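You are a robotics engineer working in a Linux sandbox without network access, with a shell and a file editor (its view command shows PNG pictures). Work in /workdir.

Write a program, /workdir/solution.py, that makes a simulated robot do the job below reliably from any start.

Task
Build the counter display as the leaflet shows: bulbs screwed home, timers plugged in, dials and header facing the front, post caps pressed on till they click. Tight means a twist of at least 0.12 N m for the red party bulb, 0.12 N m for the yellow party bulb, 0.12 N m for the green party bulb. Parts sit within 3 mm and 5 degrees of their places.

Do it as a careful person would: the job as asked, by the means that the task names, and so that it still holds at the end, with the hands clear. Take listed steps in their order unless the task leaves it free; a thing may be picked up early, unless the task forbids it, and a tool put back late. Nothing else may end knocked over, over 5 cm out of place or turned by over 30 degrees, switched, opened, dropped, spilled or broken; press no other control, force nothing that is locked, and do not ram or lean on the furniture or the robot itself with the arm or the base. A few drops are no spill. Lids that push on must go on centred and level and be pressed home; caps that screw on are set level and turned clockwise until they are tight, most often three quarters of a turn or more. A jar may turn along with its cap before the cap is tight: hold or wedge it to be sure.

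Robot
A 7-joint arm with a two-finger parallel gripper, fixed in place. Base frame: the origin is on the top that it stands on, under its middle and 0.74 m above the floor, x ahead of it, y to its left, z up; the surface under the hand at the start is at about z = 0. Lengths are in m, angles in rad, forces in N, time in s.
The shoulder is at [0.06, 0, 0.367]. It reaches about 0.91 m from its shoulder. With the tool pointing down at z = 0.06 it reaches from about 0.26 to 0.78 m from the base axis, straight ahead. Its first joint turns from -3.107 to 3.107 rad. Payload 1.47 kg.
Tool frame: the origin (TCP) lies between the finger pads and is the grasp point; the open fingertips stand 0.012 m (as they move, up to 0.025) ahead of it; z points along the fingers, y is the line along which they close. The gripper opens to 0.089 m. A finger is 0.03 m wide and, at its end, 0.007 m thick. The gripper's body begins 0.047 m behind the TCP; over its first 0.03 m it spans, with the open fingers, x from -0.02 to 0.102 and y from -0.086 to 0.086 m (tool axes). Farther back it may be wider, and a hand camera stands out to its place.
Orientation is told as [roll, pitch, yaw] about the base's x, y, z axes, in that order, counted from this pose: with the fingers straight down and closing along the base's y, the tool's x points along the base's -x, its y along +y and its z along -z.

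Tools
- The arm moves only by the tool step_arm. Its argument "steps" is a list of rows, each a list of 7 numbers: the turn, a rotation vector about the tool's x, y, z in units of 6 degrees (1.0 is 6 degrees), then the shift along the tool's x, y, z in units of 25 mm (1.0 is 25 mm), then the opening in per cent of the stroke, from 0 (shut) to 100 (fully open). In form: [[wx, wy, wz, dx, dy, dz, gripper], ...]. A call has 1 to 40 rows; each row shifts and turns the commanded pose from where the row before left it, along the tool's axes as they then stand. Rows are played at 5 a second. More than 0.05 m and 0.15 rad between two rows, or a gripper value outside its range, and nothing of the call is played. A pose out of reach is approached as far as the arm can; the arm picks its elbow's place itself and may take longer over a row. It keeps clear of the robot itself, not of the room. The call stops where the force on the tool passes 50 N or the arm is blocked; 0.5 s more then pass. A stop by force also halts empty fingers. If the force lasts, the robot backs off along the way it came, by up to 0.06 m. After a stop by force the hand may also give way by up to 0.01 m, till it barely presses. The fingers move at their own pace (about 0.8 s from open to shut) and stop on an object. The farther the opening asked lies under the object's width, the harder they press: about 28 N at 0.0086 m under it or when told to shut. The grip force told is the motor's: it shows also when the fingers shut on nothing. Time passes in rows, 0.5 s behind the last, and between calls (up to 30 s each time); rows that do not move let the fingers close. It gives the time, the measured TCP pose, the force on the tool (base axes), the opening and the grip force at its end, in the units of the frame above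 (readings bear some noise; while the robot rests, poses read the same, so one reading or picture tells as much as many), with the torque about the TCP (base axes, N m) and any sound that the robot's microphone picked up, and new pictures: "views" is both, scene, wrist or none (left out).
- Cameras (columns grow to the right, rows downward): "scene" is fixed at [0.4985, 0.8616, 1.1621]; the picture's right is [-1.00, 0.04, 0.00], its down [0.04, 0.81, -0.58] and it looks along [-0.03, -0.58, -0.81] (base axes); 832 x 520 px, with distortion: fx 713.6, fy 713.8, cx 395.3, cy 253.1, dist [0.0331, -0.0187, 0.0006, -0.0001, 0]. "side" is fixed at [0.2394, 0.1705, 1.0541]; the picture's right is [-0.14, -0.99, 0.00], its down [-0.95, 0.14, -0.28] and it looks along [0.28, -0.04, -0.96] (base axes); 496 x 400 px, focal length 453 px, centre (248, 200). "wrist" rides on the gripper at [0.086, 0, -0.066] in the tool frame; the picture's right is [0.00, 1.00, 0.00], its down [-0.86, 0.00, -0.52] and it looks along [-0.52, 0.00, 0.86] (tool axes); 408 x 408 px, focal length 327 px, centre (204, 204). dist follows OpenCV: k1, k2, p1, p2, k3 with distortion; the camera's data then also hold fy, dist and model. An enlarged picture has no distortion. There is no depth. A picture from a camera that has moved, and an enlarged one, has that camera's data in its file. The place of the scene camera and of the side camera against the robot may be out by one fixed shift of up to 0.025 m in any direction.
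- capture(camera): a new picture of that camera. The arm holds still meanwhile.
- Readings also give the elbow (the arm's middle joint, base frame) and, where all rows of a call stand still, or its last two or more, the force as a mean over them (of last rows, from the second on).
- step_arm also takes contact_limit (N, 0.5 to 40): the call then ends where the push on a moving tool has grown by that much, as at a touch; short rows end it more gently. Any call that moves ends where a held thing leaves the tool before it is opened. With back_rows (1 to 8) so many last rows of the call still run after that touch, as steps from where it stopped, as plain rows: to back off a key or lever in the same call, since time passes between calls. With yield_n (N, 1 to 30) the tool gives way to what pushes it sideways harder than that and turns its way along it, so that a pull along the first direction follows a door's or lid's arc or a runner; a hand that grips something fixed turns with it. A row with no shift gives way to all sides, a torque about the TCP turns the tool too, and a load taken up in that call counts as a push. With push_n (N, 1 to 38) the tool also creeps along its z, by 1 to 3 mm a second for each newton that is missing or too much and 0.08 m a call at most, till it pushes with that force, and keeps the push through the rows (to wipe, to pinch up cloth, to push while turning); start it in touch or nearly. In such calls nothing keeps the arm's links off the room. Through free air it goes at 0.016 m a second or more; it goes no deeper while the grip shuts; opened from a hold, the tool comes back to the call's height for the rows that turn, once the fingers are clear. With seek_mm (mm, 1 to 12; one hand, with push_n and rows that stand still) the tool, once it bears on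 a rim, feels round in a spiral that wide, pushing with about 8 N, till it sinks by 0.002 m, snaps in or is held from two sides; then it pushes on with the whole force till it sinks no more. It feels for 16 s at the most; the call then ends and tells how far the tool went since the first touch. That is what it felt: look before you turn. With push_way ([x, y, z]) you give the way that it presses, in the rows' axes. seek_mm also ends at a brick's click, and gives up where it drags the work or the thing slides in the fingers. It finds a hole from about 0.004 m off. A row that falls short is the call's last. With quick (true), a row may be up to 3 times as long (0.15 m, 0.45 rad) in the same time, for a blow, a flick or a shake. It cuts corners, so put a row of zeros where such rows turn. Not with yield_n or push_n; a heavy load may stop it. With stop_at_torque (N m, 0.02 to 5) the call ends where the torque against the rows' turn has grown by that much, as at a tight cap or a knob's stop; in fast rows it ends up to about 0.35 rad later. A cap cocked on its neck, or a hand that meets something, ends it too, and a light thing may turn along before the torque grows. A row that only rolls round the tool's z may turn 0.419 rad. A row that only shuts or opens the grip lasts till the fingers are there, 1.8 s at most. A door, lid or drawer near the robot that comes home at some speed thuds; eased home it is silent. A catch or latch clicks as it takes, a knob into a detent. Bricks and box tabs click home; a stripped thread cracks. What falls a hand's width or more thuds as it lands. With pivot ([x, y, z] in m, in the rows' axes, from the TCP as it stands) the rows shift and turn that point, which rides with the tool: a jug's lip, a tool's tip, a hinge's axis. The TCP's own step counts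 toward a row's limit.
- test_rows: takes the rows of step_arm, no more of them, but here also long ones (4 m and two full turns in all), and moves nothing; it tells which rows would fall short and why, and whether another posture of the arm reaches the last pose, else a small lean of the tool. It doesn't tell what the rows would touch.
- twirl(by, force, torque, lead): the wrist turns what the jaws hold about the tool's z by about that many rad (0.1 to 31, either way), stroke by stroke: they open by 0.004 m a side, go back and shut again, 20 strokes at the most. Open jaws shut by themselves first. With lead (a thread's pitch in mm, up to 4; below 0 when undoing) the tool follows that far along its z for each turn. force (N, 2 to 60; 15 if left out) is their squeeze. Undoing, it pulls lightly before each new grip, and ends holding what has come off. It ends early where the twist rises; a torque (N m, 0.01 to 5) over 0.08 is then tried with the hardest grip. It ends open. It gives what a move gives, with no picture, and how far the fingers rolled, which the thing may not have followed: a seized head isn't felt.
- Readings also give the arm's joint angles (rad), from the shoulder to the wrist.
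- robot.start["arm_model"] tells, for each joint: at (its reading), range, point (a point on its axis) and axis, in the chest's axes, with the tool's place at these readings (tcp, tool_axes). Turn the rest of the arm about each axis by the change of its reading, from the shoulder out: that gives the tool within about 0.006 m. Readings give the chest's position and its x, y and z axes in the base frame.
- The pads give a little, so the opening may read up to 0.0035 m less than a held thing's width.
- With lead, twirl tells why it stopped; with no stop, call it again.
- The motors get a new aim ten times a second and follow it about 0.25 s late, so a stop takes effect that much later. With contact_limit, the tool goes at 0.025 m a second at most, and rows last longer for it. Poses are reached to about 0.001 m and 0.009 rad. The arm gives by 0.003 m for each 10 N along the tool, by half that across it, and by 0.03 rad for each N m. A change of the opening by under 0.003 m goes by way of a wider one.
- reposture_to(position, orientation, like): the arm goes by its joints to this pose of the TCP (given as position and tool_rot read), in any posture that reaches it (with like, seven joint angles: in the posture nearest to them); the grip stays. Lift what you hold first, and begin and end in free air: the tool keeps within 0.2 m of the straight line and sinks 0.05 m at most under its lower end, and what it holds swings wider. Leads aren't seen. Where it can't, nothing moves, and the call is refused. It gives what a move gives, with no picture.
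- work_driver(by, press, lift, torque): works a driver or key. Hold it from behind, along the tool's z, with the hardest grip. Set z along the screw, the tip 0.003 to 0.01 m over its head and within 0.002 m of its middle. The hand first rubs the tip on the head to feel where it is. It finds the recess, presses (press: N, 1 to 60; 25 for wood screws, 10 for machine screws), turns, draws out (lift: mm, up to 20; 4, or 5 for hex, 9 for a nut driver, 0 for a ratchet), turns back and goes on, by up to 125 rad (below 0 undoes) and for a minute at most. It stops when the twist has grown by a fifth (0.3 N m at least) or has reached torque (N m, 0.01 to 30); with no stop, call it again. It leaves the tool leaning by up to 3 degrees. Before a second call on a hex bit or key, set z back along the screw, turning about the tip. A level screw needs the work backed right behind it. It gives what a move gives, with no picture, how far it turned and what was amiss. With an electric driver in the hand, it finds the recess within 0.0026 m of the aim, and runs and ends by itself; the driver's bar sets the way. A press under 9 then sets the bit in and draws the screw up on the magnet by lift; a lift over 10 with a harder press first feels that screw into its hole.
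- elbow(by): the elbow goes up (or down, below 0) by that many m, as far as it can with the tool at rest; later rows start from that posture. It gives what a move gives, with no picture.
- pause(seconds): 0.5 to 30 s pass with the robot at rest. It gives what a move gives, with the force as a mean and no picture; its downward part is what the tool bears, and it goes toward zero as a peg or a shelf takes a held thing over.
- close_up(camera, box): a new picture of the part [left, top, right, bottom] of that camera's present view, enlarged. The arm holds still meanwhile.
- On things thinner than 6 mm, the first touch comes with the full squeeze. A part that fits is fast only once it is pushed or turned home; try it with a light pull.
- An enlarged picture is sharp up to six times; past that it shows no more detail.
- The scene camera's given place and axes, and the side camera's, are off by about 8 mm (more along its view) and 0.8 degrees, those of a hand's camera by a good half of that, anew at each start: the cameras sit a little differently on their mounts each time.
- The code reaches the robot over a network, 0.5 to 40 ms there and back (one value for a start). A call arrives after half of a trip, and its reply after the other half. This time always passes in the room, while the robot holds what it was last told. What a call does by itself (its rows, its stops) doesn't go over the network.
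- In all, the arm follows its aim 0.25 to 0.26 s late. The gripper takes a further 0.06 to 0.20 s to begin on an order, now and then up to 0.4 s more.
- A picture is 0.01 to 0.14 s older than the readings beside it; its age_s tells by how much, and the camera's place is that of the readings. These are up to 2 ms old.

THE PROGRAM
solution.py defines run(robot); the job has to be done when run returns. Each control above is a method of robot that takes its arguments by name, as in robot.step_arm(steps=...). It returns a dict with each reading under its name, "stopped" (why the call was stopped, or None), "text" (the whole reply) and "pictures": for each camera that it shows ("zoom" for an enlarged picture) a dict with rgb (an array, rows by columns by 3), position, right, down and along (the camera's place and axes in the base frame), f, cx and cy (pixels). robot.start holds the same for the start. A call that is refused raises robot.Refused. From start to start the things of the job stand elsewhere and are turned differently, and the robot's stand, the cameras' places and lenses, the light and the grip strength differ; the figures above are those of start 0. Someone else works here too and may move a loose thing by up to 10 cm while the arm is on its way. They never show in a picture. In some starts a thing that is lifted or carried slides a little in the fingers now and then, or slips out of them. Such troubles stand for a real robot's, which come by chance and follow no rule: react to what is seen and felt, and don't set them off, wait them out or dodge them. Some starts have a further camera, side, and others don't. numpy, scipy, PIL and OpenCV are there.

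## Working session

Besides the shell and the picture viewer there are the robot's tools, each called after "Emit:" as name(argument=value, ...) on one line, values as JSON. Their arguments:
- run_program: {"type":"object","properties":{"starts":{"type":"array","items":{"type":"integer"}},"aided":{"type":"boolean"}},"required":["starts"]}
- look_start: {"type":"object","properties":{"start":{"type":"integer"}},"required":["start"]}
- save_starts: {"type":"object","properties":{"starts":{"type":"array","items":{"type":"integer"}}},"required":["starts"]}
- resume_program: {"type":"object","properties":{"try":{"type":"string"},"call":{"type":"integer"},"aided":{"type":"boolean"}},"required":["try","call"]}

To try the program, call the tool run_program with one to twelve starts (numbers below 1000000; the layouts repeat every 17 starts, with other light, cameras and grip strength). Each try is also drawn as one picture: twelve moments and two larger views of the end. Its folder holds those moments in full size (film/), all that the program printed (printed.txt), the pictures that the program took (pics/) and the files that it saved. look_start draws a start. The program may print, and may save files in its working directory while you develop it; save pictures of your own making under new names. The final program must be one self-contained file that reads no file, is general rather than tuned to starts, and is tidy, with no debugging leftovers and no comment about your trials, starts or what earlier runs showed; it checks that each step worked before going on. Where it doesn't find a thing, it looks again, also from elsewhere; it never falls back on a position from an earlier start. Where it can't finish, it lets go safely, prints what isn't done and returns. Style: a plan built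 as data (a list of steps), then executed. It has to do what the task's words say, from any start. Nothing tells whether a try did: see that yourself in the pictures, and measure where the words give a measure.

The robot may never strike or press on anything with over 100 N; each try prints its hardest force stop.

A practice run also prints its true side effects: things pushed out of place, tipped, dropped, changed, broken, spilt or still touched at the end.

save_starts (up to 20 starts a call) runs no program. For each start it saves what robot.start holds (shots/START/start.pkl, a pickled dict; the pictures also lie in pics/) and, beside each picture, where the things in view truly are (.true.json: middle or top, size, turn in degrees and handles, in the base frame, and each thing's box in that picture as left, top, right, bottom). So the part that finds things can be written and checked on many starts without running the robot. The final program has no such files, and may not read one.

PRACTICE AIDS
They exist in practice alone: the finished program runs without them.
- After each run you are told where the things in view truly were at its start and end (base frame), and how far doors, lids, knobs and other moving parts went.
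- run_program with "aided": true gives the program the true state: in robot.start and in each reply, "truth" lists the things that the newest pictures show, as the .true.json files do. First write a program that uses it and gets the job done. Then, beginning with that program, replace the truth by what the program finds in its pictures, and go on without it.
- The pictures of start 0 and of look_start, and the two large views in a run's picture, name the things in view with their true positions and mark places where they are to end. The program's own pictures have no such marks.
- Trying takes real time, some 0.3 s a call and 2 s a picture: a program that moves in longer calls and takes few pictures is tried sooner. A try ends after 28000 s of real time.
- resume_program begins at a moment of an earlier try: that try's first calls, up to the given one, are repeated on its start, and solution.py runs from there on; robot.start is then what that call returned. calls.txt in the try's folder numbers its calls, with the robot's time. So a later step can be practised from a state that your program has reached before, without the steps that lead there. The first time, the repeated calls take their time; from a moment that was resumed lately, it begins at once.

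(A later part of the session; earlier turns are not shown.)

```bash
cd /workdir; cat dev/src/40_kit.py dev/src/50_parts.py
```

```text
# ---------------------------------------------------------------- the plinth and the kit board, in the kit frame

BOARD_TOP, PLINTH_TOP = 0.009, 0.035
LAMPS = [np.array((x, 0.005, 0.0635)) for x in (-0.072, 0, 0.072)]
OUTLETS = [np.array((x, -0.022, 0.057)) for x in (-0.148, 0.148)]
SLOTS = [np.array((x, -0.066, 0.0442)) for x in (-0.072, 0, 0.072)]
SLEEVES = [np.array((x, 0.066, 0.070)) for x in (-0.12, 0.12)]


def standing(top, half_x, half_y, foot=0.0):
    return block((top[0], top[1], (top[2] + foot) / 2), (half_x, half_y, (top[2] - foot) / 2))


FITTINGS = ([standing(top, 0.013, 0.013) for top in LAMPS] + [standing(top, 0.03, 0.03) for top in OUTLETS]
            + [standing(top, 0.0286, 0.0051) for top in SLOTS] + [standing(top, 0.0123, 0.0123) for top in SLEEVES])
PLINTH = FITTINGS + [standing((0, 0, PLINTH_TOP), 0.18, 0.085, BOARD_TOP)]
TERRACES = [standing(top, 0.03, 0.03) for top in OUTLETS] + PLINTH[-1:]
BOARD = ([standing((0, 0.07, BOARD_TOP), 0.43, 0.165)]
         + [standing((0.245, y, 0.031), 0.013, 0.013) for y in (-0.02, 0.07, 0.16)]
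         + [standing((0.36, y + dy, 0.031), 0.024, 0.004) for y in (0.015, 0.145) for dy in (-0.03, 0.03)]
         + [standing((-0.325, y, 0.031), 0.013, 0.013) for y in (0.03, 0.13)]
         + [standing((-0.245, y, 0.017), 0.015, 0.005) for y in (0.045, 0.115, 0.185)]
         + [standing((-0.395, y, 0.029), 0.006, 0.015) for y in (0.02, 0.16)])
# Too low to be in the way: the roses round the lamp holders, and the board's label.
ROSES = [standing((*top[:2], 0.040), 0.021, 0.021) for top in LAMPS]
LABEL = [standing((0.366, -0.082, BOARD_TOP), 0.055, 0.008)]
# The leaflet, the wall, and room for whatever lies on the bench beyond the board's ends.
BACKDROP = [(pose((0, 0.335, 0.125), -32 * DEG * X), np.array((0.215, 0.012, 0.17)), 0.0),
            block((0, 0.66, 0.5), (2, 0.2, 0.6)), standing((0.67, 0.07, 0.06), 0.2, 0.2),
            standing((-0.68, 0.07, 0.08), 0.2, 0.2)]

PLINTH_RIMS = np.vstack(
    [frame(top, 0.03, 0.03, BRIGHT, 8) for top in OUTLETS]
    + [frame(top, 0.0286, 0.0051, BRIGHT, 5, 0.25) for top in SLOTS]
    + [frame(top, 0.0123, 0.0123, BRIGHT, 5, 0.25) for top in SLEEVES]
    + [ring(top, 0.015, BRIGHT, 24) for top in LAMPS]
    + [ring((*top[:2], 0.040), 0.022, BRIGHT, 20) for top in LAMPS]
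    + [frame((0, 0, PLINTH_TOP - 0.0005), 0.18, 0.085, -BRIGHT, 10, 0.05)])
PLINTH_HOLES = np.vstack([ring(top, 0.00745, -BRIGHT, 16) for top in LAMPS]
                         + [ring(top + x * X, 0.0029, -BRIGHT, 10) for top in OUTLETS for x in (-0.0095, 0.0095)])


def plinth_outline(eye):
    shape = np.vstack([skyline(PLINTH_RIMS, eye), PLINTH_HOLES])
    return shape[~screened(eye, shape[:, :3] + 0.001 * Z, FITTINGS)]


WHITE_SPOTS = np.array([top + (x, y, 0) for top in OUTLETS for x in (-0.02, 0.02) for y in (-0.02, 0, 0.02)]
                       + [top + (x, 0, -0.008) for top in LAMPS for x in (-0.01, 0.01)]
                       + [top - 0.012 * Z for top in SLEEVES for _ in range(2)])
BLUE_SPOTS = np.array([(x, y, PLINTH_TOP) for x, y in itertools.chain(
    itertools.product((-0.09, -0.045, 0, 0.045, 0.09), (-0.042, 0.05, 0.074)),
    itertools.product((-0.166, 0.166), (-0.072, 0.04, 0.072)))])
BOARD_SPOTS = np.array([(x, y, 0.02) for x, y in itertools.chain(
    itertools.product((-0.15, -0.075, 0, 0.075, 0.15), (-0.11, 0.11)),
    itertools.product((-0.205, 0.205), (-0.06, 0, 0.06)))])


def plinth_guesses(view, count=4):
    """The likeliest poses of the kit, judged by the plinth's blue top and white fittings."""
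    rgb = cv2.GaussianBlur(view.rgb, (0, 0), max(1.0, 0.003 * view.focal[0] / view.pose[2, 3]))
    blue = ramp((rgb[..., 2] - rgb[..., :2].max(-1)) / (rgb[..., 2] + 10), 0.06, 0.2)
    light = np.log(rgb.min(-1) + 5)
    white = ramp(light, *np.percentile(light, (35, 97)))
    span = np.arange(-0.9, 0.9, 0.008)
    places = np.stack(np.meshgrid(span, span, [0.0]), -1).reshape(-1, 3)
    around = np.array([(x, y, PLINTH_TOP) for x in (-0.05, 0, 0.05) for y in (-0.05, 0, 0.05)])
    blueness = view.look_up(blue, places[:, None] + around).mean(1)
    places = places[np.argsort(-blueness)[:min(1500, max(1, (blueness > 0.25).sum()))]]
    angles, scores = np.arange(0, 360, 4) * DEG, []
    for angle in angles:
        def mean(image, spots):
            return view.look_up(image, places[:, None] + apply(spin(Z, angle), spots)).mean(1)
        scores.append(mean(blue - 0.5 * white, BLUE_SPOTS) + mean(white - blue, WHITE_SPOTS) - mean(blue, BOARD_SPOTS))
    scores, guesses = np.array(scores), []
    for _ in range(count):
        i, j = np.unravel_index(scores.argmax(), scores.shape)
        guesses.append(pose(places[j], angles[i] * Z))
        scores[np.ix_(np.abs(wrap(angles - angles[i])) < 0.3, norm(places - places[j], axis=1) < 0.04)] = -9
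    return guesses


def find_plinth(view):
    """The kit's pose as one view shows it, or None."""
    fits = [fit_pose([view], plinth_outline, guess, (0.02, 0.02, 0.01), (0.01, 0.01, 0.1),
                     (0.007, 0.005, 0.003, 0.002, 0.001), slide=0.012) for guess in plinth_guesses(view)]
    found, result = max(fits, key=lambda pair: pair[1].count)
    if result.support < 0.35 or result.count < 80:
        return None
    level = view.on_level(view.project(apply(found, 0.05 * Z)), 0.05)
    return pose((*level[:2], 0), azimuth(found[:, 0]) * Z)


def calibrate(views, kit, mount, kit_spread, mount_spread, slide):
    """Refines the kit's pose and a camera's mount together, from pictures of the plinth."""
    terms = [(view, plinth_outline, lambda values, given=view.given:
              inv(given @ mount @ nudge(values[6:])) @ kit @ nudge(values)) for view in views]
    result = fit(terms, np.r_[kit_spread, mount_spread], (0.004, 0.003, 0.002, 0.001, 0.0006, 0.0006), slide)
    return kit @ nudge(result.values), mount @ nudge(result.values[6:]), result


def white_balance(view, kit):
    """Gains that turn the outlets' tops a neutral white."""
    spots = apply(kit, WHITE_SPOTS[:12])
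    white = np.median(view.colours(view.project(spots[view.sees(spots)])), axis=0)
    return white.mean() / white


# ---------------------------------------------------------------- the parts; each has its origin in the middle of its foot

@dataclass(frozen=True)
class Colour:
    """A hue with its tolerance, in degrees, and a mix of channels that sets it off from grey and from wood."""
    hue: float
    leeway: float
    mix: tuple

    def paint(self, rgb):
        hue, saturation, value = np.moveaxis(cv2.cvtColor(rgb, cv2.COLOR_RGB2HSV), -1, 0)
        miss = np.abs((hue - self.hue + 180) % 360 - 180)
        return ramp(miss, self.leeway, self.leeway / 2) * ramp(saturation, 0.3, 0.5) * ramp(value, 12, 25)


RED, ORANGE = Colour(357, 14, (1, -1.4, 0.4)), Colour(18, 11, (1, -1.4, 0.4))
YELLOW, GREEN = Colour(48, 12, (-0.3, 1, -0.7)), Colour(138, 40, (-1.3, 1.5, -0.2))
BLUE = Colour(205, 16, (-1, 0, 1))


@dataclass
class Grip:
    """The tool's pose in the part's frame, the width between the pads, and the opening to come with.

    tip: the angle by which the closing fingers tip the part over its x axis.
    rolls: how far the part may roll from one pad towards the other.
    """
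    tool: np.ndarray
    width: float
    opening: float
    cost: float
    tip: float = 0.0
    rolls: tuple = (0,)

    def on(self, T):
        return T @ spin(X, self.tip) @ self.tool


def turns(count):
    return [spin(Z, 2 * np.pi * i / count) for i in range(count)]


def both_ways(*degrees):
    return np.unique(np.outer((-DEG, DEG), degrees))


def pinches(at, sides, width, opening, leans, depths, cost=0.0, axes=np.eye(4), **details):
    """Grips with the camera to one of the `sides` and the fingertips one of the `depths` past a point."""
    return [Grip(pose(at) @ axes @ hand_pose((0, 0, 0), side, lean) @ pose((depth - tip_reach(width)) * Z),
                 width, opening, cost + 0.5 * rank, **details)
            for side in sides for lean in leans for rank, depth in enumerate(depths)]


def nips(at, sides, width, slopes, cost, face):
    """Grips on the edges of a thin part, from either face, that a lower corner of the fingertips barely passes.

    `face` has its z square to the part; the slopes are those of the hand over that face, in degrees.
    """
    grips = []
    for flip, side, slope, (rank, depth) in itertools.product((0, np.pi), sides, slopes, enumerate((0.006, 0.0012))):
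        lean = (90 - slope) * DEG
        corner = (0.015 * np.sign(-lean), 0, tip_reach(width))
        tool = pose(at) @ face @ spin(Y, flip) @ hand_pose(-depth * Z, side, lean) @ pose(np.negative(corner))
        grips.append(Grip(tool, width, width + 0.010, cost + rank))
    return grips


class Kind:
    """What the parts of one kind share.

    anchor: the middle of its bulk.
    blocks, balls: the part as an obstacle and as a load.
    alike: the turns that leave it the same; lookalike: those that leave only its silhouette the same.
    tumbles: the turns, in degrees, that bring it into its ways of lying, grouped by how far these are from upright.
    steady: the groups of tumbles in which it may be laid down.
    blur, headings: how coarsely its place, and how finely its heading, is searched for.
    play: how far it may rise, tilt about its own x and y, and turn, where it stands.
    wobble: how far it may tilt and turn in its seat if it is not home.
    makeshifts: other turns in which it goes into its seat, with their costs.
    outlook: how far above its seat the hand stops to look.
    probe, touch: how far it goes into its seat at first, and with at most what force.
    depth, push: how far the hand takes it in, and with what force; sunk: how far it is in when it is home.
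    top, press: where and how hard the fingertips press it home.
    """
    alike = lookalike = turns(1)
    steady, makeshifts = (), []
    blur, headings = 0.008, 24
    wobble = (0.04, 0.04, 0.03)
    corners = (0,)
    outlook, probe = 0.025, 0.007
    touch, push, press = 4, 5, 12
    clicks = False

    def __init__(self, colour=None):
        self.colour = colour
        self.rests = [(stage, self.resting(turn)) for stage, group in enumerate(self.tumbles) for turn in group]

    @property
    def sunk(self):
        return self.depth

    @property
    def fall(self):
        """How far it goes into its seat by its own weight."""
        return 0.002 if self.clicks else self.depth

    def resting(self, turn):
        """Its pose, turned like this, on a level surface and with its anchor over the origin."""
        T = pose(turn=np.multiply(turn, DEG)) @ pose(-self.anchor)
        return raised(T, max(np.abs(B[2, :3]) @ half + rounding - B[2, 3] for B, half, rounding in moved(T, self.blocks)))

    def bedded(self, T, level):
        """The way of resting on the level that T comes near to, or else T."""
        anchor = apply(T, self.anchor)
        for (_, rest), turn in itertools.product(self.rests, self.alike):
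            height, twist = level + apply(rest, self.anchor)[2], T @ inv(rest @ turn)
            if tilt_of(twist) < 0.14 and abs(anchor[2] - height) < 0.006:
                return pose((*anchor[:2], level), azimuth(twist[:, 0]) * Z) @ rest @ turn
        return T

    def nearest(self, T, other):
        """Of the poses in which the part is the same as at T, the one that is least turned against the other pose."""
        return min((T @ turn for turn in self.alike), key=lambda same: apart(same, other)[1])

    def faces_right(self, view, T):
        return True

    def entering(self, corner, inset, height):
        """Its pose as it comes to its seat, in the frame of the seat's mouth."""
        return pose(height * Z)


class Card(Kind):
    """A flat part that goes into its seat with one lower corner first.  The hand camera sees it edge on."""
    corners = (-1, 1)
    tumbles = [[(0, 0, 0)], [(90, 0, 0), (-90, 0, 0)]]

    def entering(self, corner, inset, height, slope=1.0):
        tip = corner * self.HALF * X
        return pose(tip + (-corner * inset, 0, height), corner * slope * self.SLOPE * Y) @ pose(-tip)


class Bulb(Kind):
    anchor, RADIUS, SEAM, SLIGHT = 0.0563 * Z, 0.0222, 0.042, both_ways(0, 4, 8, 12)
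    blocks = [block(anchor, (0, 0, 0), RADIUS), block((0, 0, 0.02), (0, 0, 0.013), 0.007)]
    balls = np.array([(*anchor, RADIUS), (0, 0, 0.007, 0.007), (0, 0, 0.024, 0.01)])
    alike = turns(12)
    tumbles = [[(0, 0, 0)], [(73, 0, 0)]]
    play = (1e-4, 0.04, 0.04, 1e-6)
    depth, sunk = 0.0115, 0.0202
    steady = (1,)
    grips = (pinches(anchor, [0], 0.045, 0.060, np.arange(-45, 16, 15) * DEG, (0.020, 0.014, 0.009), rolls=SLIGHT)
             + pinches(anchor, np.arange(12) * 30 * DEG, 0.045, 0.056, both_ways(0, 20), (0.012,), 3,
                       spin(X, -73 * DEG), rolls=SLIGHT))

    def outline(self, eye):
        globe = ball_outline(self.anchor, self.RADIUS, eye, self.colour.mix, 48)
        seam = near_side(ring(self.SEAM * Z, 0.017, self.colour.mix, 30), eye)
        seam[:, 6:9] = -Z
        stem = np.vstack([cone_outline((0.004, 0.0069), (0.021, 0.0069), eye, BRIGHT, 8, either=1),
                          cone_outline((0.023, 0.0083), (self.SEAM, 0.017), eye, BRIGHT, 9, either=1),
                          near_side(ring(0.0035 * Z, 0.0065, BRIGHT, 24, either=1), eye),
                          near_side(ring(0.023 * Z, 0.008, BRIGHT, 24), eye)])
        aside = norm(np.cross(unit(stem[:, :3] - eye), self.anchor - eye), axis=1)
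        return np.vstack([globe[globe[:, 2] > self.SEAM], seam[(seam[:, :3] - self.anchor) @ unit(eye - self.anchor) > 0.006],
                          stem[(aside > self.RADIUS + 0.001) | (eye[2] < self.anchor[2])]])


class Timer(Kind):
    anchor, top, DIAL, FACE = 0.035 * Z, 0.0555 * Z, np.array((0, -0.018, 0.0555)), 0.0512
    HALF = np.array((0.0259, 0.0439, 0.0163))
    blocks = [block(anchor, HALF - 0.005, 0.005), block(DIAL - 0.004 * Z, (0.018, 0.018, 0), 0.004),
              block(0.011 * Z, (0.0095, 0, 0.0085), 0.0025)]
    balls = np.array(grid((-0.009, 0.009), (-0.027, -0.009, 0.009, 0.027), (0.037,), 0.018)
                     + grid((-0.0095, 0.0095), (0,), (0.003, 0.011), 0.003))
    tumbles = [[(0, 0, 0), (23, 0, 0), (-23, 0, 0)], [(90, 0, 0), (-90, 0, 0)], [(0, 49, 0), (0, -49, 0)],
               [(0, 90, 0), (0, -90, 0), (180, 0, 0)]]
    play = (0.003, 0.2, 0.2, 0.2)
    blur = 0.018
    depth, touch, push, press = 0.019, 10, 20, 38
    clicks, steady = True, (0, 1, 3)
    grips = (sum((pinches((0, y, 0.035), both_ways(90), 0.052, 0.066, np.arange(-135, 136, 15) * DEG, (0.011, 0.005, 0),
                          20 * abs(y)) for y in (0, -0.012, 0.012, -0.024, 0.024)), [])
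             + sum((pinches((0, 0, 0.035), both_ways(90), 0.056, 0.072, both_ways(0, 15, 30), (0.016, 0.011), 12 * abs(roll),
                            spin(Y, roll), rolls=both_ways(0, 12, 24)) for roll in both_ways(12, 24)), [])
             + pinches((0, 0.024, 0.035), (0, np.pi), 0.0326, 0.050, both_ways(30, 45, 60, 75, 90), (0.004, -0.002),
                       axes=spin(X, -np.pi / 2)))

    def outline(self, eye):
        rim = ring(self.DIAL, 0.022, -BRIGHT, 40)
        details = [skyline(rim, eye) if eye[2] > self.DIAL[2] else near_side(rim, eye)]
        if eye[2] > self.DIAL[2]:
            details += [near_side(ring((*self.DIAL[:2], self.FACE), 0.022, -BRIGHT, 40), eye)]
            details += [ring((x, 0.023, self.FACE), 0.0025, -BRIGHT, 8) for x in (-0.0096, 0.0096)]
        details += [placed(pose(at), cone_outline((0.002, 0.0023), (0.018, 0.0023), eye - at, BRIGHT, 5, either=1))
                    for at in (-0.0095 * X, 0.0095 * X)]
        details = np.vstack(details)
        return np.vstack([box_outline(self.anchor, self.HALF, eye, BRIGHT, 0.007, 0.006, either=1),
                          details[~screened(eye, details[:, :3], [block(self.anchor, self.HALF - 0.001)])]])


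class Ticket(Card):
    HALF, SLOPE, HOOK = 0.025, 14 * DEG, 0.004
    anchor, top = 0.018 * Z, 0.036 * Z
    blocks = [block(anchor, (HALF, 0.0015, 0.018))]
    balls = np.array(grid(np.linspace(-0.022, 0.022, 7), (0,), (0.003, 0.018, 0.033), 0.003))
    lookalike = turns(1) + [pose(top, np.pi * Y)]
    steady, makeshifts = (1,), [(spin(Z, np.pi), 3)]
    blur = 0.014
    play, wobble = (1e-4, 0.04, 1e-4, 0.04), (0.08, 0.08, 0.01)
    outlook, depth, touch = 0.09, 0.0092, 1.5
    grips = (pinches(0.027 * Z, (0, np.pi), 0.003, 0.014, both_ways(0, 12, 24, 32), (0.010, 0.006, 0.003))
             + pinches(0.027 * Z, both_ways(90), 0.050, 0.060, both_ways(0, 10, 20, 30), (0.010, 0.006, 0.003), 2)
             + nips(0.021 * Z, both_ways(90), 0.050, (25, 30, 37, 45, 60, 75, 90), 4, spin(X, np.pi / 2))
             + nips(anchor, (0, np.pi), 0.036, (90,), 5, spin(X, np.pi / 2)))

    def outline(self, eye):
        shape = box_outline(self.anchor, (self.HALF, 0.0015, 0.018), eye, self.colour.mix, 0.003)
        if abs(unit(eye)[1]) < 0.25:
            return shape
        field = frame((0, 0, 0), 0.0203, 0.0079, np.negative(self.colour.mix), 8, 0.2)
        return np.vstack([shape, placed(pose((0, 0.0015 * np.sign(eye[1]), 0.0174), np.pi / 2 * X), field)])

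    def faces_right(self, view, T):
        """Whether the lettering is above the price field.  Only a ticket that lies down can be the wrong way up."""
        bands = [apply(T, np.array(grid((-0.001, 0.001), (0,), (z - 0.001, z, z + 0.001), 0))[:, None, :3]
                       + np.linspace(-0.009, 0.009, 19)[:, None] * X) for z in (0.0305, 0.0045)]
        upper, lower = (np.abs(np.diff(view.colours(view.project(band))[..., 2])).mean() for band in bands)
        return tilt_of(T) < 0.3 or upper > lower


class Post(Kind):
    LENGTH = 0.177
    anchor, top = LENGTH / 2 * Z, LENGTH * Z
    blocks = [block(anchor, (0.008, 0.008, LENGTH / 2))]
    balls = np.array(grid((0,), (0,), np.linspace(0.009, LENGTH - 0.009, 12), 0.01))
    lookalike = turns(4)
    tumbles = [[(0, 0, 0)], [(90, 0, 0), (-90, 0, 0), (0, 90, 0), (0, -90, 0)]]
    steady, makeshifts = (1,), [(turn, 8) for turn in lookalike[1:]]
    blur, headings = 0.025, 72
    play = (1e-4, 0.006, 0.006, 0.03)
    probe, depth = 0.018, 0.035
    SIDES = np.arange(4) * 90 * DEG
    grips = (pinches(top - 0.015 * Z, SIDES, 0.016, 0.036, both_ways(0, 12, 24), (0.022,))
             + pinches(top - 0.03 * Z, SIDES, 0.016, 0.036, both_ways(35, 45, 60), (0, -0.003, -0.006, -0.009), 1)
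             + pinches(anchor, SIDES, 0.016, 0.036, both_ways(75, 90, 105), (0.005, 0.001), 1))

    def outline(self, eye):
        top = self.top
        shape = [box_outline(self.anchor, (0.008, 0.008, self.LENGTH / 2), eye, BRIGHT, 0.006, either=1),
                 line(top - 0.008 * (X + Y), top - 0.008 * (X - Y), -X, BRIGHT, 6, either=1),
                 line(top - 0.004 * Y, top + 0.004 * Y, X, BRIGHT, 6)]
        for side in (-Y, Y):
            shape += [line(top + 0.008 * (side - X), top + 0.008 * (side + X), side, BRIGHT, 6, either=1),
                      line(top + 0.005 * side, top + 0.005 * side + 0.008 * X, -side, BRIGHT, 4, 0.2)]
            if eye[0] > 0.02:
                lip = 0.008 * X + 0.002 * side
                shape.append(line(lip + 0.04 * Z, lip + 0.165 * Z, side, -BRIGHT, 12))
        return np.vstack(shape)


class Header(Card):
    HALF, HEIGHT, SLOPE, HOOK = 0.119, 0.130, 5 * DEG, 0.007
    anchor, top = HEIGHT / 2 * Z, HEIGHT * Z
    blocks = [block(anchor, (HALF, 0.0015, HEIGHT / 2))]
    balls = np.array(grid(np.linspace(-0.114, 0.114, 13), (0,), np.linspace(0.005, 0.125, 6), 0.005))
    lookalike = [spin(X, lean * DEG) @ turn for turn in turns(2) for lean in (0, -3, 3)]
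    blur = 0.04
    play, wobble = (1e-4, 0.03, 1e-4, 0.02), (0.003, 0.08, 0.01)
    depth, push = 0.142, 8
    grips = sum((pinches((x, 0, 0.122), (0, np.pi), 0.003, 0.040, both_ways(0, 15, 30, 42), (0.0245,),
                         20 * abs(x) + 300 * tip ** 2, tip=tip)
                 for x in (0, -0.02, 0.02, -0.04, 0.04) for tip in both_ways(0, 2.7, 5.4)), [])

    def outline(self, eye):
        printed = eye[1] < -0.02
        sides = box_outline(self.anchor, (self.HALF, 0.0015, self.HEIGHT / 2), eye,
                            self.colour.mix if printed else BRIGHT, 0.008, either=not printed)
        top = [line((-self.HALF, y, self.HEIGHT), (self.HALF, y, self.HEIGHT), np.sign(y) * Y, BRIGHT, 20, 0.02, 1)
               for y in (-0.0015, 0.0015)]
        return np.vstack([sides[sides[:, 2] < self.HEIGHT - 0.001], *top])

    def faces_right(self, view, T):
        """Whether the face in view is blue just where the printed one should be."""
        side = apply(inv(T), view.pose[:3, 3])[1]
        spots = apply(T, self.balls[self.balls[:, 2] > 0.04, :3])
        spots = spots[view.sees(spots)]
        if abs(side) < 0.04 or len(spots) < 10:
            return True
        return (view.look_up(self.colour.paint(view.rgb), spots).mean() > 0.25) == (side < 0)


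class Cap(Kind):
    anchor, top = 0.009 * Z, 0.018 * Z
    blocks = [block(anchor, (0.0115, 0.0115, 0.009))]
    balls = np.array(grid((-0.004, 0.004), (-0.004, 0.004), (0.009,), 0.009))
    alike, lookalike = turns(4), turns(1) + [pose(top, np.pi * Y)]
    tumbles = [[(0, 0, 0)], [(90, 0, 0)], [(180, 0, 0)]]
    play = (1e-4, 1e-4, 1e-4, 0.2)
    depth, touch, push, press = 0.009, 6, 12, 20
    clicks, steady = True, (0, 1, 2)
    grips = pinches(anchor, [0], 0.023, 0.040, np.arange(-135, 136, 15) * DEG, (0.005, 0.001, -0.003, -0.007))

    def outline(self, eye):
        return box_outline(self.anchor, (0.0113, 0.0113, 0.0092), eye, self.colour.mix, 0.0025, 0.0012)

    def faces_right(self, view, T):
        """Whether the end in view is evenly lit if it is the top, and unevenly if it is the mouth."""
        slant, span = unit(apply(inv(T), view.pose[:3, 3]) - self.anchor)[2], np.linspace(-0.0075, 0.0075, 9)
        spots = np.array(grid(span, span, [self.top[2] * (slant > 0)], 1))
        spots = spots[view.sees(apply(T, spots[:, :3]))]
        if abs(slant) < 0.35 or len(spots) < 60:
            return True
        light = np.log(view.colours(view.project(apply(T, spots[:, :3])))[:, 0] + 5)
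        return ((light - spots @ np.linalg.lstsq(spots, light)[0]).std() > 0.06) == (slant < 0)


@dataclass(eq=False)
class Part:
    """A part, where it was last believed to be in the base frame, and whether it is known to be there."""
    kind: Kind
    pose: np.ndarray
    seen: bool = True
    fitted: bool = False

    @property
    def place(self):
        return apply(self.pose, self.kind.anchor)
```

```bash
cd /workdir; cat dev/src/60_cell.py
```

```text
# ---------------------------------------------------------------- finding postures and ways between them

@dataclass
class Exit:
    """Straight moves that lead from a pose into the open, and the posture there."""
    path: list
    q: np.ndarray
    length: float


class Cell:
    """The arm among the things around it."""

    def __init__(self, arm):
        self.arm, self.chain = arm, arm.chain
        self.kit = self.board = None
        self.parts = []
        self.held = self.hold = None

    def carry(self, part, hold):
        """Notes which part is in the hand, if any, and its pose in the tool frame."""
        self.held, self.hold = part, hold
        self.arm.load = NO_LOAD if part is None else np.c_[apply(hold, part.kind.balls[:, :3]), part.kind.balls[:, 3]]

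    def part_blocks(self, without=None, doubtful=False):
        return [piece for part in self.parts if (part.seen or doubtful) and part is not without
                for piece in moved(part.pose, part.kind.blocks)]

    def blocks(self, without=None):
        """All that the arm must keep clear of, but for one part; that is the held one unless another is named."""
        found = STAND + [block((0, 0, -0.1), (2, 2, 0.1))]
        if self.kit is not None:
            found += moved(self.kit, PLINTH) + moved(self.board, BOARD + BACKDROP)
        return found + self.part_blocks(without or self.held, doubtful=True)

    def level(self, point):
        """The height of the surface under a point."""
        for B, half, _ in moved(self.kit, TERRACES) + moved(self.board, BOARD[:1]):
            if (np.abs(apply(inv(B), point)) < half)[:2].all():
                return B[2, 3] + half[2]
        return 0.0

    def free_spots(self, part, count=3):
        """Places on the board, some way apart, with the most room round them."""
        spots = apply(self.board, np.array(grid(np.arange(-0.36, 0.37, 0.02), np.arange(-0.04, 0.19, 0.02), [0.02], 0))[:, :3])
        gaps = clearance(spots[:, None], 0, [(B, half, rounding) for B, half, rounding in self.blocks(part)
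                                             if B[2, 3] > BOARD_TOP])
        found = []
        for _ in range(count):
            found.append(spots[gaps.argmax()] * (1, 1, 0) + BOARD_TOP * Z)
            gaps[norm(spots - found[-1], axis=1) < 0.1] = -1
        return found

    def move_kit(self, kit):
        """Notes the plinth's new pose; what is fitted to it goes along."""
        for part in self.parts:
            if part.fitted:
                part.pose = kit @ inv(self.kit) @ part.pose
        self.kit = kit

    def rate(self, paths, balls, blocks, margin=0.0):
        """What each short path of tool poses (n, m, 4, 4) costs; infinite if it is out of reach or not free."""
        costs, gaps = np.full(len(paths), np.inf), np.ones(len(paths))
        free = np.flatnonzero(tilt_of(paths[:, 0] @ DOWN) < 65 * DEG)
        for i in range(paths.shape[1]):
            gaps[free] = np.minimum(gaps[free], room(paths[free, i], balls, blocks))
            free = free[gaps[free] > margin]
        if len(free):
            q, reached, cost = None, True, 0
            for i in range(paths.shape[1]):
                q, there = self.chain.solve(paths[free, i], q)
                reached &= there & (clearance(*self.chain.body(q, NO_LOAD), blocks) > 0.01)
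                cost = np.maximum(cost, self.chain.awkwardness(q))
            cost += 0.03 * np.abs(q - self.arm.q).sum(1) + 2 * ramp(gaps[free], margin + 0.008, margin) ** 2
            costs[free] = np.where(reached, cost, np.inf)
        return costs

    def open_to(self, opening):
        """Sets the opening of the empty hand, first drawing it back if the fingers would meet something."""
        arm = self.arm
        if abs(opening - arm.opening) > 0.001:
            balls = np.vstack([finger_balls(gap) for gap in np.linspace(arm.gap, opening, 5)])
            for _ in range(3):
                if room(arm.tool[None], balls, self.blocks())[0] < 0.005:
                    arm.glide(arm.tool @ pose(-0.025 * Z))
            arm.set_opening(opening)

    def exits(self, T, q, balls, blocks):
        """Ways up from a pose, and from there in or out, that end in a posture fit to sweep the joints from."""
        outward = unit((T[:3, 3] - self.chain.shoulder) * (1, 1, 0))
        least = min(room(T[None], balls, blocks)[0] - 0.002, 0.008)
        found = []
        for first in (Z, -T[:3, 2]):
            for up, out in itertools.product((0, 0.05, 0.1, 0.17, 0.25), (0, 0.06, -0.06, 0.14, -0.14, -0.28)):
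                above = pose(up * first) @ T
                path = [above] * bool(up) + [pose(out * outward) @ above] * bool(out)
                gaps = room(along([T] + path), balls, blocks)
                if gaps.min() > least and gaps[-1] > 0.03:
                    found.append(Exit(path, q, up + abs(out)))
        if not found:
            return []
        corners = np.array([(way.path or [T])[0] for way in found])
        stops, turned = self.chain.solve(corners, np.tile(q, (len(found), 1)))
        stops, reached = self.chain.solve(np.array([(way.path or [T])[-1] for way in found]), stops)
        easy = turned & reached & (stops[:, 3] < self.chain.high[3] - 0.06)
        return [Exit(way.path, stop, way.length) for way, stop, ok in zip(found, stops, easy) if ok]

    def is_free(self, a, b, balls, blocks):
        """Whether a sweep of the joints keeps its distance, which at its ends may be less."""
        centres, radii = self.chain.body(sweep(a, b), balls)
        gaps = clearance(centres, radii, blocks)
        ends = [gaps[end] + 0.15 * norm(centres - centres[end], axis=2).max(1) for end in (0, -1)]
        return min(gaps[0], gaps[-1]) > 0.004 and (gaps >= np.minimum(np.minimum(*ends) - 0.002, 0.025)).all()

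    def legs(self, a, b):
        """Splits a sweep of the joints until the tool keeps near the straight line in each piece."""
        places = self.chain.forward(sweep(a, b))[0][:, :3, 3]
        stray = norm(places - np.linspace(places[0], places[-1], len(places)), axis=1).max()
        if stray < 0.16 and places[:, 2].min() > min(places[0, 2], places[-1, 2]) - 0.03:
            return [b]
        return self.legs(a, (a + b) / 2) + self.legs((a + b) / 2, b)

    def swing(self, q):
        """Sweeps the joints to a posture.  A part is carried the same way, but slowly and in straight moves."""
        arm = self.arm
        if self.held or not all(arm.reposture(leg) for leg in self.legs(arm.q, q)):
            poses = self.chain.forward(sweep(arm.q, q))[0]
            arm.glide(*poses[:0:-3][::-1])
            if not is_near(arm.tool, poses[-1], 0.01, 0.05) and not arm.reposture(q):
                raise Trouble('the arm does not get there')

    def travel(self, goal):
        """Brings the tool to a pose: straight into the open, a sweep of the joints, and straight in again."""
        arm, balls, blocks = self.arm, self.arm.balls(), self.blocks()
        if is_near(arm.tool, goal, 0.12, 0.3):
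            gaps = room(np.array([between(arm.tool, goal, share) for share in np.linspace(0, 1, 12)]), balls, blocks)
            if gaps.min() > min(gaps[0], gaps[-1], 0.012) - 0.002:
                return arm.glide(goal)
        q, reached = self.chain.solve(goal[None])
        entries = self.exits(goal, q[0], balls, blocks) if reached[0] else []
        for attempt in range(3 * bool(entries)):
            pairs = sorted(itertools.product(self.exits(arm.tool, arm.q, balls, blocks), entries),
                           key=lambda pair: sum(way.length + 0.1 * bool(way.path) for way in pair))
            out, entry = next(((out, entry) for out, entry in pairs[:40] + pairs[40::len(pairs) // 100 + 1]
                               if self.is_free(out.q, entry.q, balls, blocks)), (None, None))
            if out is None:
                if attempt:
                    break
                arm.move(raised(arm.tool @ pose(-0.04 * Z), 0.02), pace=0.005, contact_limit=8)
                continue
            if out.path:
                arm.glide(*out.path)
                if not self.is_free(arm.q, entry.q, balls, blocks):
                    continue
            self.swing(entry.q)
            if entry.path:
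                arm.glide(*entry.path[-2::-1], goal)
            return
        raise Trouble('there is no free way')


def room(poses, balls, blocks):
    return clearance(carried(poses, balls), balls[:, 3], blocks)


def along(corners):
    """Poses at short intervals on straight moves that keep the tool's orientation."""
    places = [np.linspace(a[:3, 3], b[:3, 3], int(apart(a, b)[0] / 0.012) + 2) for a, b in zip(corners, corners[1:])]
    places = np.vstack([corners[0][:3, 3]] + places)
    poses = np.tile(corners[0], (len(places), 1, 1))
    poses[:, :3, 3] = places
    return poses


def sweep(a, b):
    return np.linspace(a, b, int(np.abs(b - a).max() / 0.04) + 6)
```

```bash
cd /workdir; cat dev/src/70_eyes.py
```

```text
# ---------------------------------------------------------------- looking with the hand camera

def is_sound(result, support=0.5):
    return result.support > support and result.count >= 20


def settle(views, kind, guess, slide):
    """The pose of a part that lies near the guess and in the same way, and the fit."""
    pivot, play, along = guess @ pose(kind.anchor), kind.play, 0.01
    if tilt_of(guess) > 0.3:
        pivot, play = pose(pivot[:3, 3]), (1e-4, 1e-4, 1e-4, 0.2)
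    elif isinstance(kind, Card) and abs(unit(apply(inv(pivot), views[0].pose[:3, 3]))[1]) < 0.25:
        along = 0.0002
    return fit_pose(views, kind.outline, guess, (along, 0.01, play[0]), play[1:],
                    (0.003, 0.002, 0.0012, 0.0007, 0.0005), slide, pivot)


def recognise(views, kind, guess, refine, trust=1.15):
    """Refines the guess and, trusting that less, the part turned round; gives the best pose and its fit, or None."""
    best, least = None, 0
    for turn in kind.lookalike:
        found, result = refine(guess @ turn)
        if is_sound(result) and result.merit > least and all(kind.faces_right(view, found) for view in views):
            best, least = (found, result), trust * result.merit
    return best


def likeness(view, kind, T, reach):
    """A quick measure of how well the part shows within reach of T, and the pixel that its anchor then has."""
    seen = inv(view.pose) @ T
    anchor = apply(seen, kind.anchor)
    shape = kind.outline(inv(seen)[:3, 3])[::2]
    shape = shape[view.sees(apply(T, shape[:, :3]))]
    if len(shape) < 10:
        return -1, view.pixels(anchor)
    shift, score = best_shift(view, shape, *edge_pixels(view, shape, seen), reach * view.focal[0] / anchor[2], 8)
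    return score * len(shape) ** 0.3, view.pixels(anchor) + shift


def peaks(view, kind, marks):
    """The middles of the patches in which the marks of a part crowd, the densest first."""
    scale = view.focal[0] / norm(view.on_level(view.centre, 0.04) - view.pose[:3, 3])
    marks = cv2.GaussianBlur(marks, (0, 0), kind.blur * scale)
    span = scale * norm(np.ptp(kind.balls[:, :3], axis=0))
    pixels = np.stack(np.meshgrid(*map(np.arange, view.size)), -1)
    for _ in range(12):
        top = np.unravel_index(marks.argmax(), marks.shape)
        if marks[top] < 0.04:
            return
        near = norm(pixels - pixels[top], axis=2) < max(0.8 * span, 2 * kind.blur * scale)
        labels = cv2.connectedComponents((near & (marks > 0.4 * marks[top])).astype(np.uint8))[1]
        patch = labels == labels[top]
        yield pixels[patch].mean(0)
        marks[cv2.GaussianBlur(patch.astype(np.float32), (0, 0), kind.blur * scale) > 0.05] = 0


def attitudes(kind, propped):
    """Turns in which a part may be met with: its ways of resting, or any at all if it is propped on something."""
    if not propped:
        return [turn @ pose(turn=turn_of(rest)) for _, rest in kind.rests for turn in turns(kind.headings)]
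    spiral = [spin(X, np.arccos(1 - (i + 0.5) / 40)) @ spin(Z, 2.4 * i) for i in range(80)]
    return [turn @ tilt for tilt in spiral for turn in turns(16)]


def make_out(views, kind, centre, propped):
    """The pose, near a point, that several views bear out best, and the fit; or None."""
    rated, guesses = [], []
    for turn in attitudes(kind, propped):
        T = turn @ pose(-kind.anchor)
        scores, pixels = zip(*(likeness(view, kind, pose(centre) @ T, 1.5 * kind.blur) for view in views))
        rated.append((sum(scores), pose(meeting(views, pixels, centre)) @ T))
    for _, T in sorted(rated, key=lambda pair: -pair[0]):
        if len(guesses) < 10 and all(apart(kind.nearest(T, other), other)[1] > 20 * DEG for other in guesses):
            guesses.append(T)

    def refine(guess, reaches=(0.003, 0.002, 0.0012, 0.0007, 0.0005)):
        return fit_pose(views, kind.outline, guess, 0.01, 0.2, reaches, pivot=guess @ pose(kind.anchor))

    best, _ = max((refine(refine(T, (0.008, 0.006, 0.004, 0.003))[0]) for T in guesses), key=lambda pair: pair[1].merit)
    return recognise(views, kind, best, refine, 1.0)


class Eyes:
    """Finds the kit and its parts, and sees how a part lies in the hand."""

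    def __init__(self, cell):
        self.cell, self.arm = cell, cell.arm
        self.mount, self.balance = np.eye(4), 1.0
        self.blemishes = []

    def view(self, box=None):
        view = View(self.arm.picture(box), self.mount, self.balance)
        view.fingers = moved(self.arm.tool, finger_blocks(self.arm.gap))
        if self.cell.held:
            self.cell.held.pose = self.arm.tool @ self.cell.hold
        return view

    def focus(self, view, part=None):
        """Sets what may hide a part, or else the plinth, in this view."""
        cell = self.cell
        view.screens = view.fingers + cell.part_blocks(part)
        if part:
            view.screens += moved(cell.kit, PLINTH) + moved(cell.board, BOARD[1:])
        return view

    def look_at(self, point, distance, sides=None, slant=20 * DEG, part=None, margin=0.015):
        """A view of a point, if it can be had from one of the azimuths `sides` and that far off the vertical."""
        cell = self.cell
        aim = apply(CAMERA_IN_TOOL, distance * unit(np.array((0, -0.08, 1))))
        ways = np.array(list(itertools.product(np.arange(12) * 30 * DEG, np.array((-20, -5, 10, 25)) * DEG)))
        poses = np.array([hand_pose(point, *way) @ pose(-aim) for way in ways])
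        blocks = cell.blocks()
        costs = cell.rate(poses[:, None], self.arm.balls(), blocks, margin) + 2 * np.abs(27 * DEG - ways[:, 1] - slant)
        if sides is not None:
            costs += 1.5 * np.abs(wrap(ways[:, :1] - sides)).min(1)
        if part:
            spots = apply(part.pose, part.kind.balls[:, :3])
            costs += [3 * screened(eye, spots, cell.blocks(part)).mean() for eye in (poses @ CAMERA_IN_TOOL)[:, :3, 3]]
        for i in np.argsort(costs)[:4]:
            if np.isfinite(costs[i]):
                try:
                    cell.travel(poses[i])
                    return self.view()
                except Lost:
                    raise
                except Trouble:
                    continue
        raise Trouble('there is no place to look from')

    def glance(self):
        """The kit's rough pose from the fixed cameras; the arm makes way for them if it has to."""
        arm = self.arm
        cameras = [name for name in ('scene', 'side') if name in arm.robot.start['pictures']]
        for swing in (0, 0.9, -0.9, 0.01):
            if swing:
                self.cell.travel(hand_pose((0.06 + 0.33 * np.cos(swing), 0.33 * np.sin(swing), 0.42), swing))
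            for name in cameras + ['wrist']:
                kit = find_plinth(View(arm.robot.capture(camera=name)['pictures'][name]))
                if kit is not None:
                    yield kit

    def survey(self, homes):
        """Finds the kit, measures the hand camera's mount on the plinth, and looks where the parts are."""
        cell = self.cell
        for kit in self.glance():
            self.lay_out(kit, homes)
            first = self.look_at(apply(kit, 0.05 * Z), 0.38, slant=10 * DEG, margin=0.06)
            kit = find_plinth(first)
            if kit is not None:
                break
        else:
            raise Trouble('the plinth is not to be seen')
        self.lay_out(kit, homes)
        self.balance = white_balance(first, kit)
        views, heading = [first], azimuth(kit[:, 0])
        for at, distance, side, slant in (((0.27, 0.07, 0.05), 0.34, 180, 15), ((0.13, 0, 0.06), 0.17, 90, 30),
                                          ((0, -0.01, 0.06), 0.19, 200, 30), ((-0.13, 0, 0.06), 0.17, 0, 30),
                                          ((-0.27, 0.07, 0.08), 0.36, 0, 20)):
            views.append(self.look_at(apply(cell.kit, at), distance, heading + side * DEG, slant * DEG, margin=0.03))
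            self.align(views)
        if self.align(views).support < 0.5:
            raise Trouble('the pictures of the plinth do not agree')
        self.lay_out(cell.kit, homes)
        overviews = [views[1] if apply(inv(cell.kit), part.place)[0] > 0 else views[-1] for part in cell.parts]
        for part, view in zip(cell.parts, overviews):
            self.track(part, view)
        for part, view in zip(cell.parts, overviews):
            if not part.seen:
                self.search(part, view)
        if all(part.seen for part in cell.parts):
            self.blemishes = [(view, cv2.dilate(self.marks(view), np.ones((5, 5)))) for view in views[:2] + views[-1:]]

    def lay_out(self, kit, homes):
        self.cell.kit = self.cell.board = kit
        self.cell.parts = [Part(kind, kit @ home) for kind, home in homes]

    def align(self, views):
        """Refines the kit's pose and the camera's mount on all views so far."""
        for view in views:
            self.focus(view)
        self.cell.kit, self.mount, result = calibrate(
            views, self.cell.kit, self.mount, (0.01, 0.01, 1e-5, 1e-5, 1e-5, 0.03), (0.005,) * 3 + (0.012,) * 3, 0.012)
        for view in views:
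            view.pose = view.given @ self.mount
        return result

    def check_plinth(self, view):
        """Follows the plinth if it has shifted a little; False if it is not where it was."""
        kit, result = fit_pose([self.focus(view)], plinth_outline, self.cell.kit, (0.002, 0.002, 1e-6),
                               (1e-6, 1e-6, 0.003), (0.003, 0.0015, 0.0008, 0.0005))
        if result.support > 0.5 and result.count > 40:
            self.cell.move_kit(kit)
        return result.support > 0.5 or result.tried < 40

    def refind_plinth(self):
        cell = self.cell
        for side in np.arange(3) * 120 * DEG:
            view = self.focus(self.look_at(apply(cell.kit, 0.05 * Z), 0.34, side, 10 * DEG, margin=0.04))
            fits = [fit_pose([view], plinth_outline, guess, (0.01, 0.01, 1e-6), (1e-6, 1e-6, 0.05),
                             (0.005, 0.003, 0.002, 0.001, 0.0006), 0.02) for guess in [cell.kit] + plinth_guesses(view)]
            kit, result = max(fits, key=lambda pair: pair[1].merit)
            if result.support > 0.55 and result.count > 40:
                return cell.move_kit(kit)
        raise Trouble('the plinth is not to be seen')

    def track(self, part, view):
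        """Whether a view shows the part about where it was; its pose is then brought up to date."""
        kind, views = part.kind, [self.focus(view, part)]
        found = recognise(views, kind, kind.bedded(part.pose, self.cell.level(part.place)),
                          lambda guess: settle(views, kind, guess, 0.008))
        part.seen = bool(found) and is_sound(found[1], 0.65)
        if part.seen:
            part.pose = found[0]
        return part.seen

    def unclaimed(self, view, part=None):
        """A picture of how likely a stray part is to show at each pixel, given the known things."""
        cell, eye = self.cell, view.pose[:3, 3]
        pixels = np.stack(np.meshgrid(np.arange(1, view.size[0], 3), np.arange(1, view.size[1], 3)), -1)
        points = view.on_level(pixels, -0.003).reshape(-1, 3)

        def shadow(blocks, operation=cv2.MORPH_DILATE):
            mask = screened(eye, points, blocks).reshape(pixels.shape[:2])
            return cv2.morphologyEx(mask.astype(np.uint8), operation, np.ones((4, 4)))

        known = shadow(view.fingers + STAND + moved(cell.board, BACKDROP[:2]) + cell.part_blocks(part))
        if not (part and part.kind.colour):
            known |= shadow(moved(cell.kit, FITTINGS + ROSES) + moved(cell.board, BOARD[1:] + LABEL))
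            for B, half, _ in moved(cell.kit, PLINTH[-1:]) + moved(cell.board, BOARD[:1]):
                known |= shadow([(B, half, 0)], cv2.MORPH_GRADIENT)
                known |= shadow([(raised(B, half[2]), half * (1, 1, 0.01), 0)], cv2.MORPH_GRADIENT)
            for earlier, blemishes in self.blemishes:
                known |= earlier.look_up(blemishes, view.on_level(pixels, BOARD_TOP)) > 0.3
        return cv2.resize((1 - known) * (0.3 + 0.7 * shadow(moved(cell.board, BOARD[:1]))), tuple(view.size))

    def marks(self, view, part=None):
        """A picture of what hints at a stray part: its colour, or else the edges of something grey."""
        if part and part.kind.colour:
            return part.kind.colour.paint(view.rgb) * self.unclaimed(view, part)
        light = np.log(view.rgb.mean(-1) + 15)
        sharp, soft = (np.hypot(*np.gradient(cv2.GaussianBlur(light, (0, 0), size))) for size in (1.0, 4.0))
        grey = cv2.dilate(ramp(view.rgb.min(-1) / (view.rgb.max(-1) + 10), 0.6, 0.7), np.ones((5, 5)))
        return ramp(sharp - soft, 0.005, 0.015) * grey * self.unclaimed(view, part)

    def study(self, part, centre):
        """Looks from several sides at what lies near a point; True if that is the part, whose pose is then known."""
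        kind, views, pixels = part.kind, [], []
        for side in (0, 120 * DEG, 240 * DEG):
            aim = np.r_[centre[:2], max(centre[2], kind.anchor[2])]
            view = self.focus(self.look_at(aim, 0.19 + kind.anchor[2], side, 30 * DEG), part)
            pixel = next((pixel for pixel in peaks(view, kind, self.marks(view, part))
                          if norm(view.on_level(pixel, centre[2]) - centre) < 0.04 + kind.anchor[2]), None)
            if pixel is not None:
                views, pixels = views + [view], pixels + [pixel]
                centre = meeting(views, pixels, centre)
            if not views:
                return False
            for propped in ([], [], [False], [False, True])[len(views)]:
                found = make_out(views, kind, centre, propped)
                if found and is_sound(found[1], 0.65 if len(views) == 3 else 0.75) and self.is_vacant(part, found[0]):
                    part.pose = kind.bedded(found[0], self.cell.level(apply(found[0], kind.anchor)))
                    part.seen = True
                    return True
        return False

    def is_vacant(self, part, T):
        """Whether a part can be at this pose without being mistaken for another."""
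        return all(norm(apply(T, part.kind.anchor) - other.place) > 0.012
                   for other in self.cell.parts if other.seen and other is not part)

    def spot(self, part, view, tried):
        """Studies the places in a view that hint at a part, but for those already tried; True if it is found."""
        for pixel in itertools.islice(peaks(view, part.kind, self.marks(view, part)), 3):
            point = view.on_level(pixel, 0.035)
            x, y, _ = apply(inv(self.cell.board), point)
            if abs(x) < 0.6 and -0.35 < y < 0.28 and all(norm(point - other) > 0.03 for other in tried):
                tried.append(point)
                if self.study(part, point):
                    return True
        return False

    def search(self, part, view=None):
        """Looks for a part: in the given view, from round where it was, and then all over the board."""
        cell, tried, part.seen = self.cell, [], False
        near = np.r_[part.place[:2], 0.04]
        stations = sorted((apply(cell.board, (x, y, 0.04)) for y in (0.1, -0.15) for x in (-0.35, 0, 0.35)),
                          key=lambda point: norm(point - near))
        for i, point in enumerate([None] * bool(view) + [near] * 2 + stations):
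            with contextlib.suppress(Trouble):
                if point is not None:
                    cell.open_to(STROKE)
                    view = self.look_at(point, 0.28 + part.kind.anchor[2] if point is near else 0.38, 2.2 * i, 15 * DEG)
                if self.track(part, view) or self.spot(part, view, tried):
                    return

    def retrace(self, part, haunts):
        """Looks whether a part that left the fingers right over one of its haunts has dropped into it."""
        fallen = raised(part.pose, self.cell.level(part.place) - part.pose[2, 3])
        for T in haunts:
            if norm((T - fallen)[:2, 3]) < 0.02:
                part.pose = T
                self.cell.open_to(STROKE)
                if self.track(part, self.look_at(part.place, 0.2 + part.kind.anchor[2], slant=40 * DEG, part=part)):
                    return
        part.pose = fallen

    def face(self, part):
        """Looks at the face of a standing card, since its edge does not show where it is along its length."""
        if part.seen and tilt_of(part.pose) < 0.3:
            sides = azimuth(part.pose[:, 1]) + np.array((0, np.pi))
            view = self.look_at(part.place, 0.16 + 2.5 * part.kind.anchor[2], sides, 40 * DEG, part)
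            if not self.track(part, view):
                self.search(part, view)

    def review(self, point):
        """Looks whether the loose parts round a point are still where they were."""
        self.cell.open_to(STROKE)
        view = self.look_at(point, 0.3)
        near = [part for part in self.cell.parts if not part.fitted and norm(part.place - point) < 0.13]
        for part in [part for part in near if not self.track(part, view)]:
            self.search(part, view)

    def check_hold(self, view, rolls):
        """Measures how the part lies between the pads, where it can slide and turn."""
        cell, part = self.cell, self.cell.held
        kind, seen, view = part.kind, inv(CAMERA_IN_TOOL @ self.mount), self.focus(view, part)
        free = (0.003, 0.0002, 0.003, 0.001 + 0.2 * max(rolls), 0.05, 0.001)

        def measure(views, hold, reaches, slide=0.0):
            result = fit([(self.focus(each, part), kind.outline, lambda values: seen @ nudge(values) @ hold)
                          for each in views], free, reaches, slide)
            return nudge(result.values) @ hold, result

        def rating(pair):
            distance, angle = apart(pair[0] @ pose(kind.anchor), cell.hold @ pose(kind.anchor))
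            return pair[1].merit * (1 - 4 * distance - 0.5 * angle)

        sag = -self.arm.tool[2, :3] * (1, 0, 1)
        trials = [pose(slide * sag, (roll, swing, 0)) @ cell.hold for roll in rolls
                  for slide in (0, 0.006, 0.012, 0.018) for swing in np.arange(-24, 25, 3) * DEG]
        trials.sort(key=lambda trial: -likeness(view, kind, self.arm.tool @ trial, 0.004)[0])
        hold, result = max([measure([view], cell.hold, (0.0012, 0.0012, 0.0007))]
                           + [measure([view], trial, (0.002, 0.0012, 0.0007), 0.004) for trial in trials[:8]], key=rating)
        if is_sound(result):
            points = apply(self.arm.tool @ hold, kind.outline(apply(inv(hold), CAMERA_IN_TOOL[:3, 3]))[:, :3])
            points = points[view.sees(points)]
            rows = view.project(points)[:, 1]
            views = [view, self.view(view.box_around(points[rows < rows.min() + 60], 12))]
            cell.carry(part, measure(views, hold, (0.001, 0.0006, 0.0004))[0])

    def shows_home(self, part, goal, views):
        """Whether the views show a part at its goal, to within 3 mm and 5 degrees."""
        kind, views = part.kind, [self.focus(view, part) for view in views]
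        goal = kind.nearest(goal, part.pose)
        believed = min((goal @ turn for turn in kind.lookalike), key=lambda T: apart(T, part.pose)[1])
        found = recognise(views, kind, believed, lambda guess: fit_pose(
            views, kind.outline, guess, (0.0001, 0.0001, 0.006), kind.wobble, (0.004, 0.003, 0.002, 0.0012, 0.0007, 0.0005)))
        part.seen = bool(found)
        if part.seen:
            part.pose = found[0]
        return part.seen and misplacement(kind, part.pose, goal) < 1

    def inspect(self, part, goal):
        """Looks, from several sides if need be, whether a part is at its goal."""
        kind, views = part.kind, []
        front = azimuth(self.cell.kit[:, 1]) + np.array((0, np.pi))
        for turn in (0.8, -0.8, 0) if isinstance(kind, Ticket) else (0, 0.7, -0.7):
            sides = front + turn if turn or isinstance(kind, Card) else None
            distance = 0.13 + 2 * kind.anchor[2] * (1 + 0.7 * bool(views))
            part.seen = True
            views.append(self.look_at(apply(goal, kind.anchor), distance, sides, 45 * DEG, part))
            if self.shows_home(part, goal, views):
                return True
        return False


def misplacement(kind, T, goal):
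    """How far a part is from its place, as a share of what is allowed."""
    distance = norm(apply(T, kind.anchor) - apply(goal, kind.anchor))
    return max(distance / 0.003, apart(T, goal)[1] / (5 * DEG))
```

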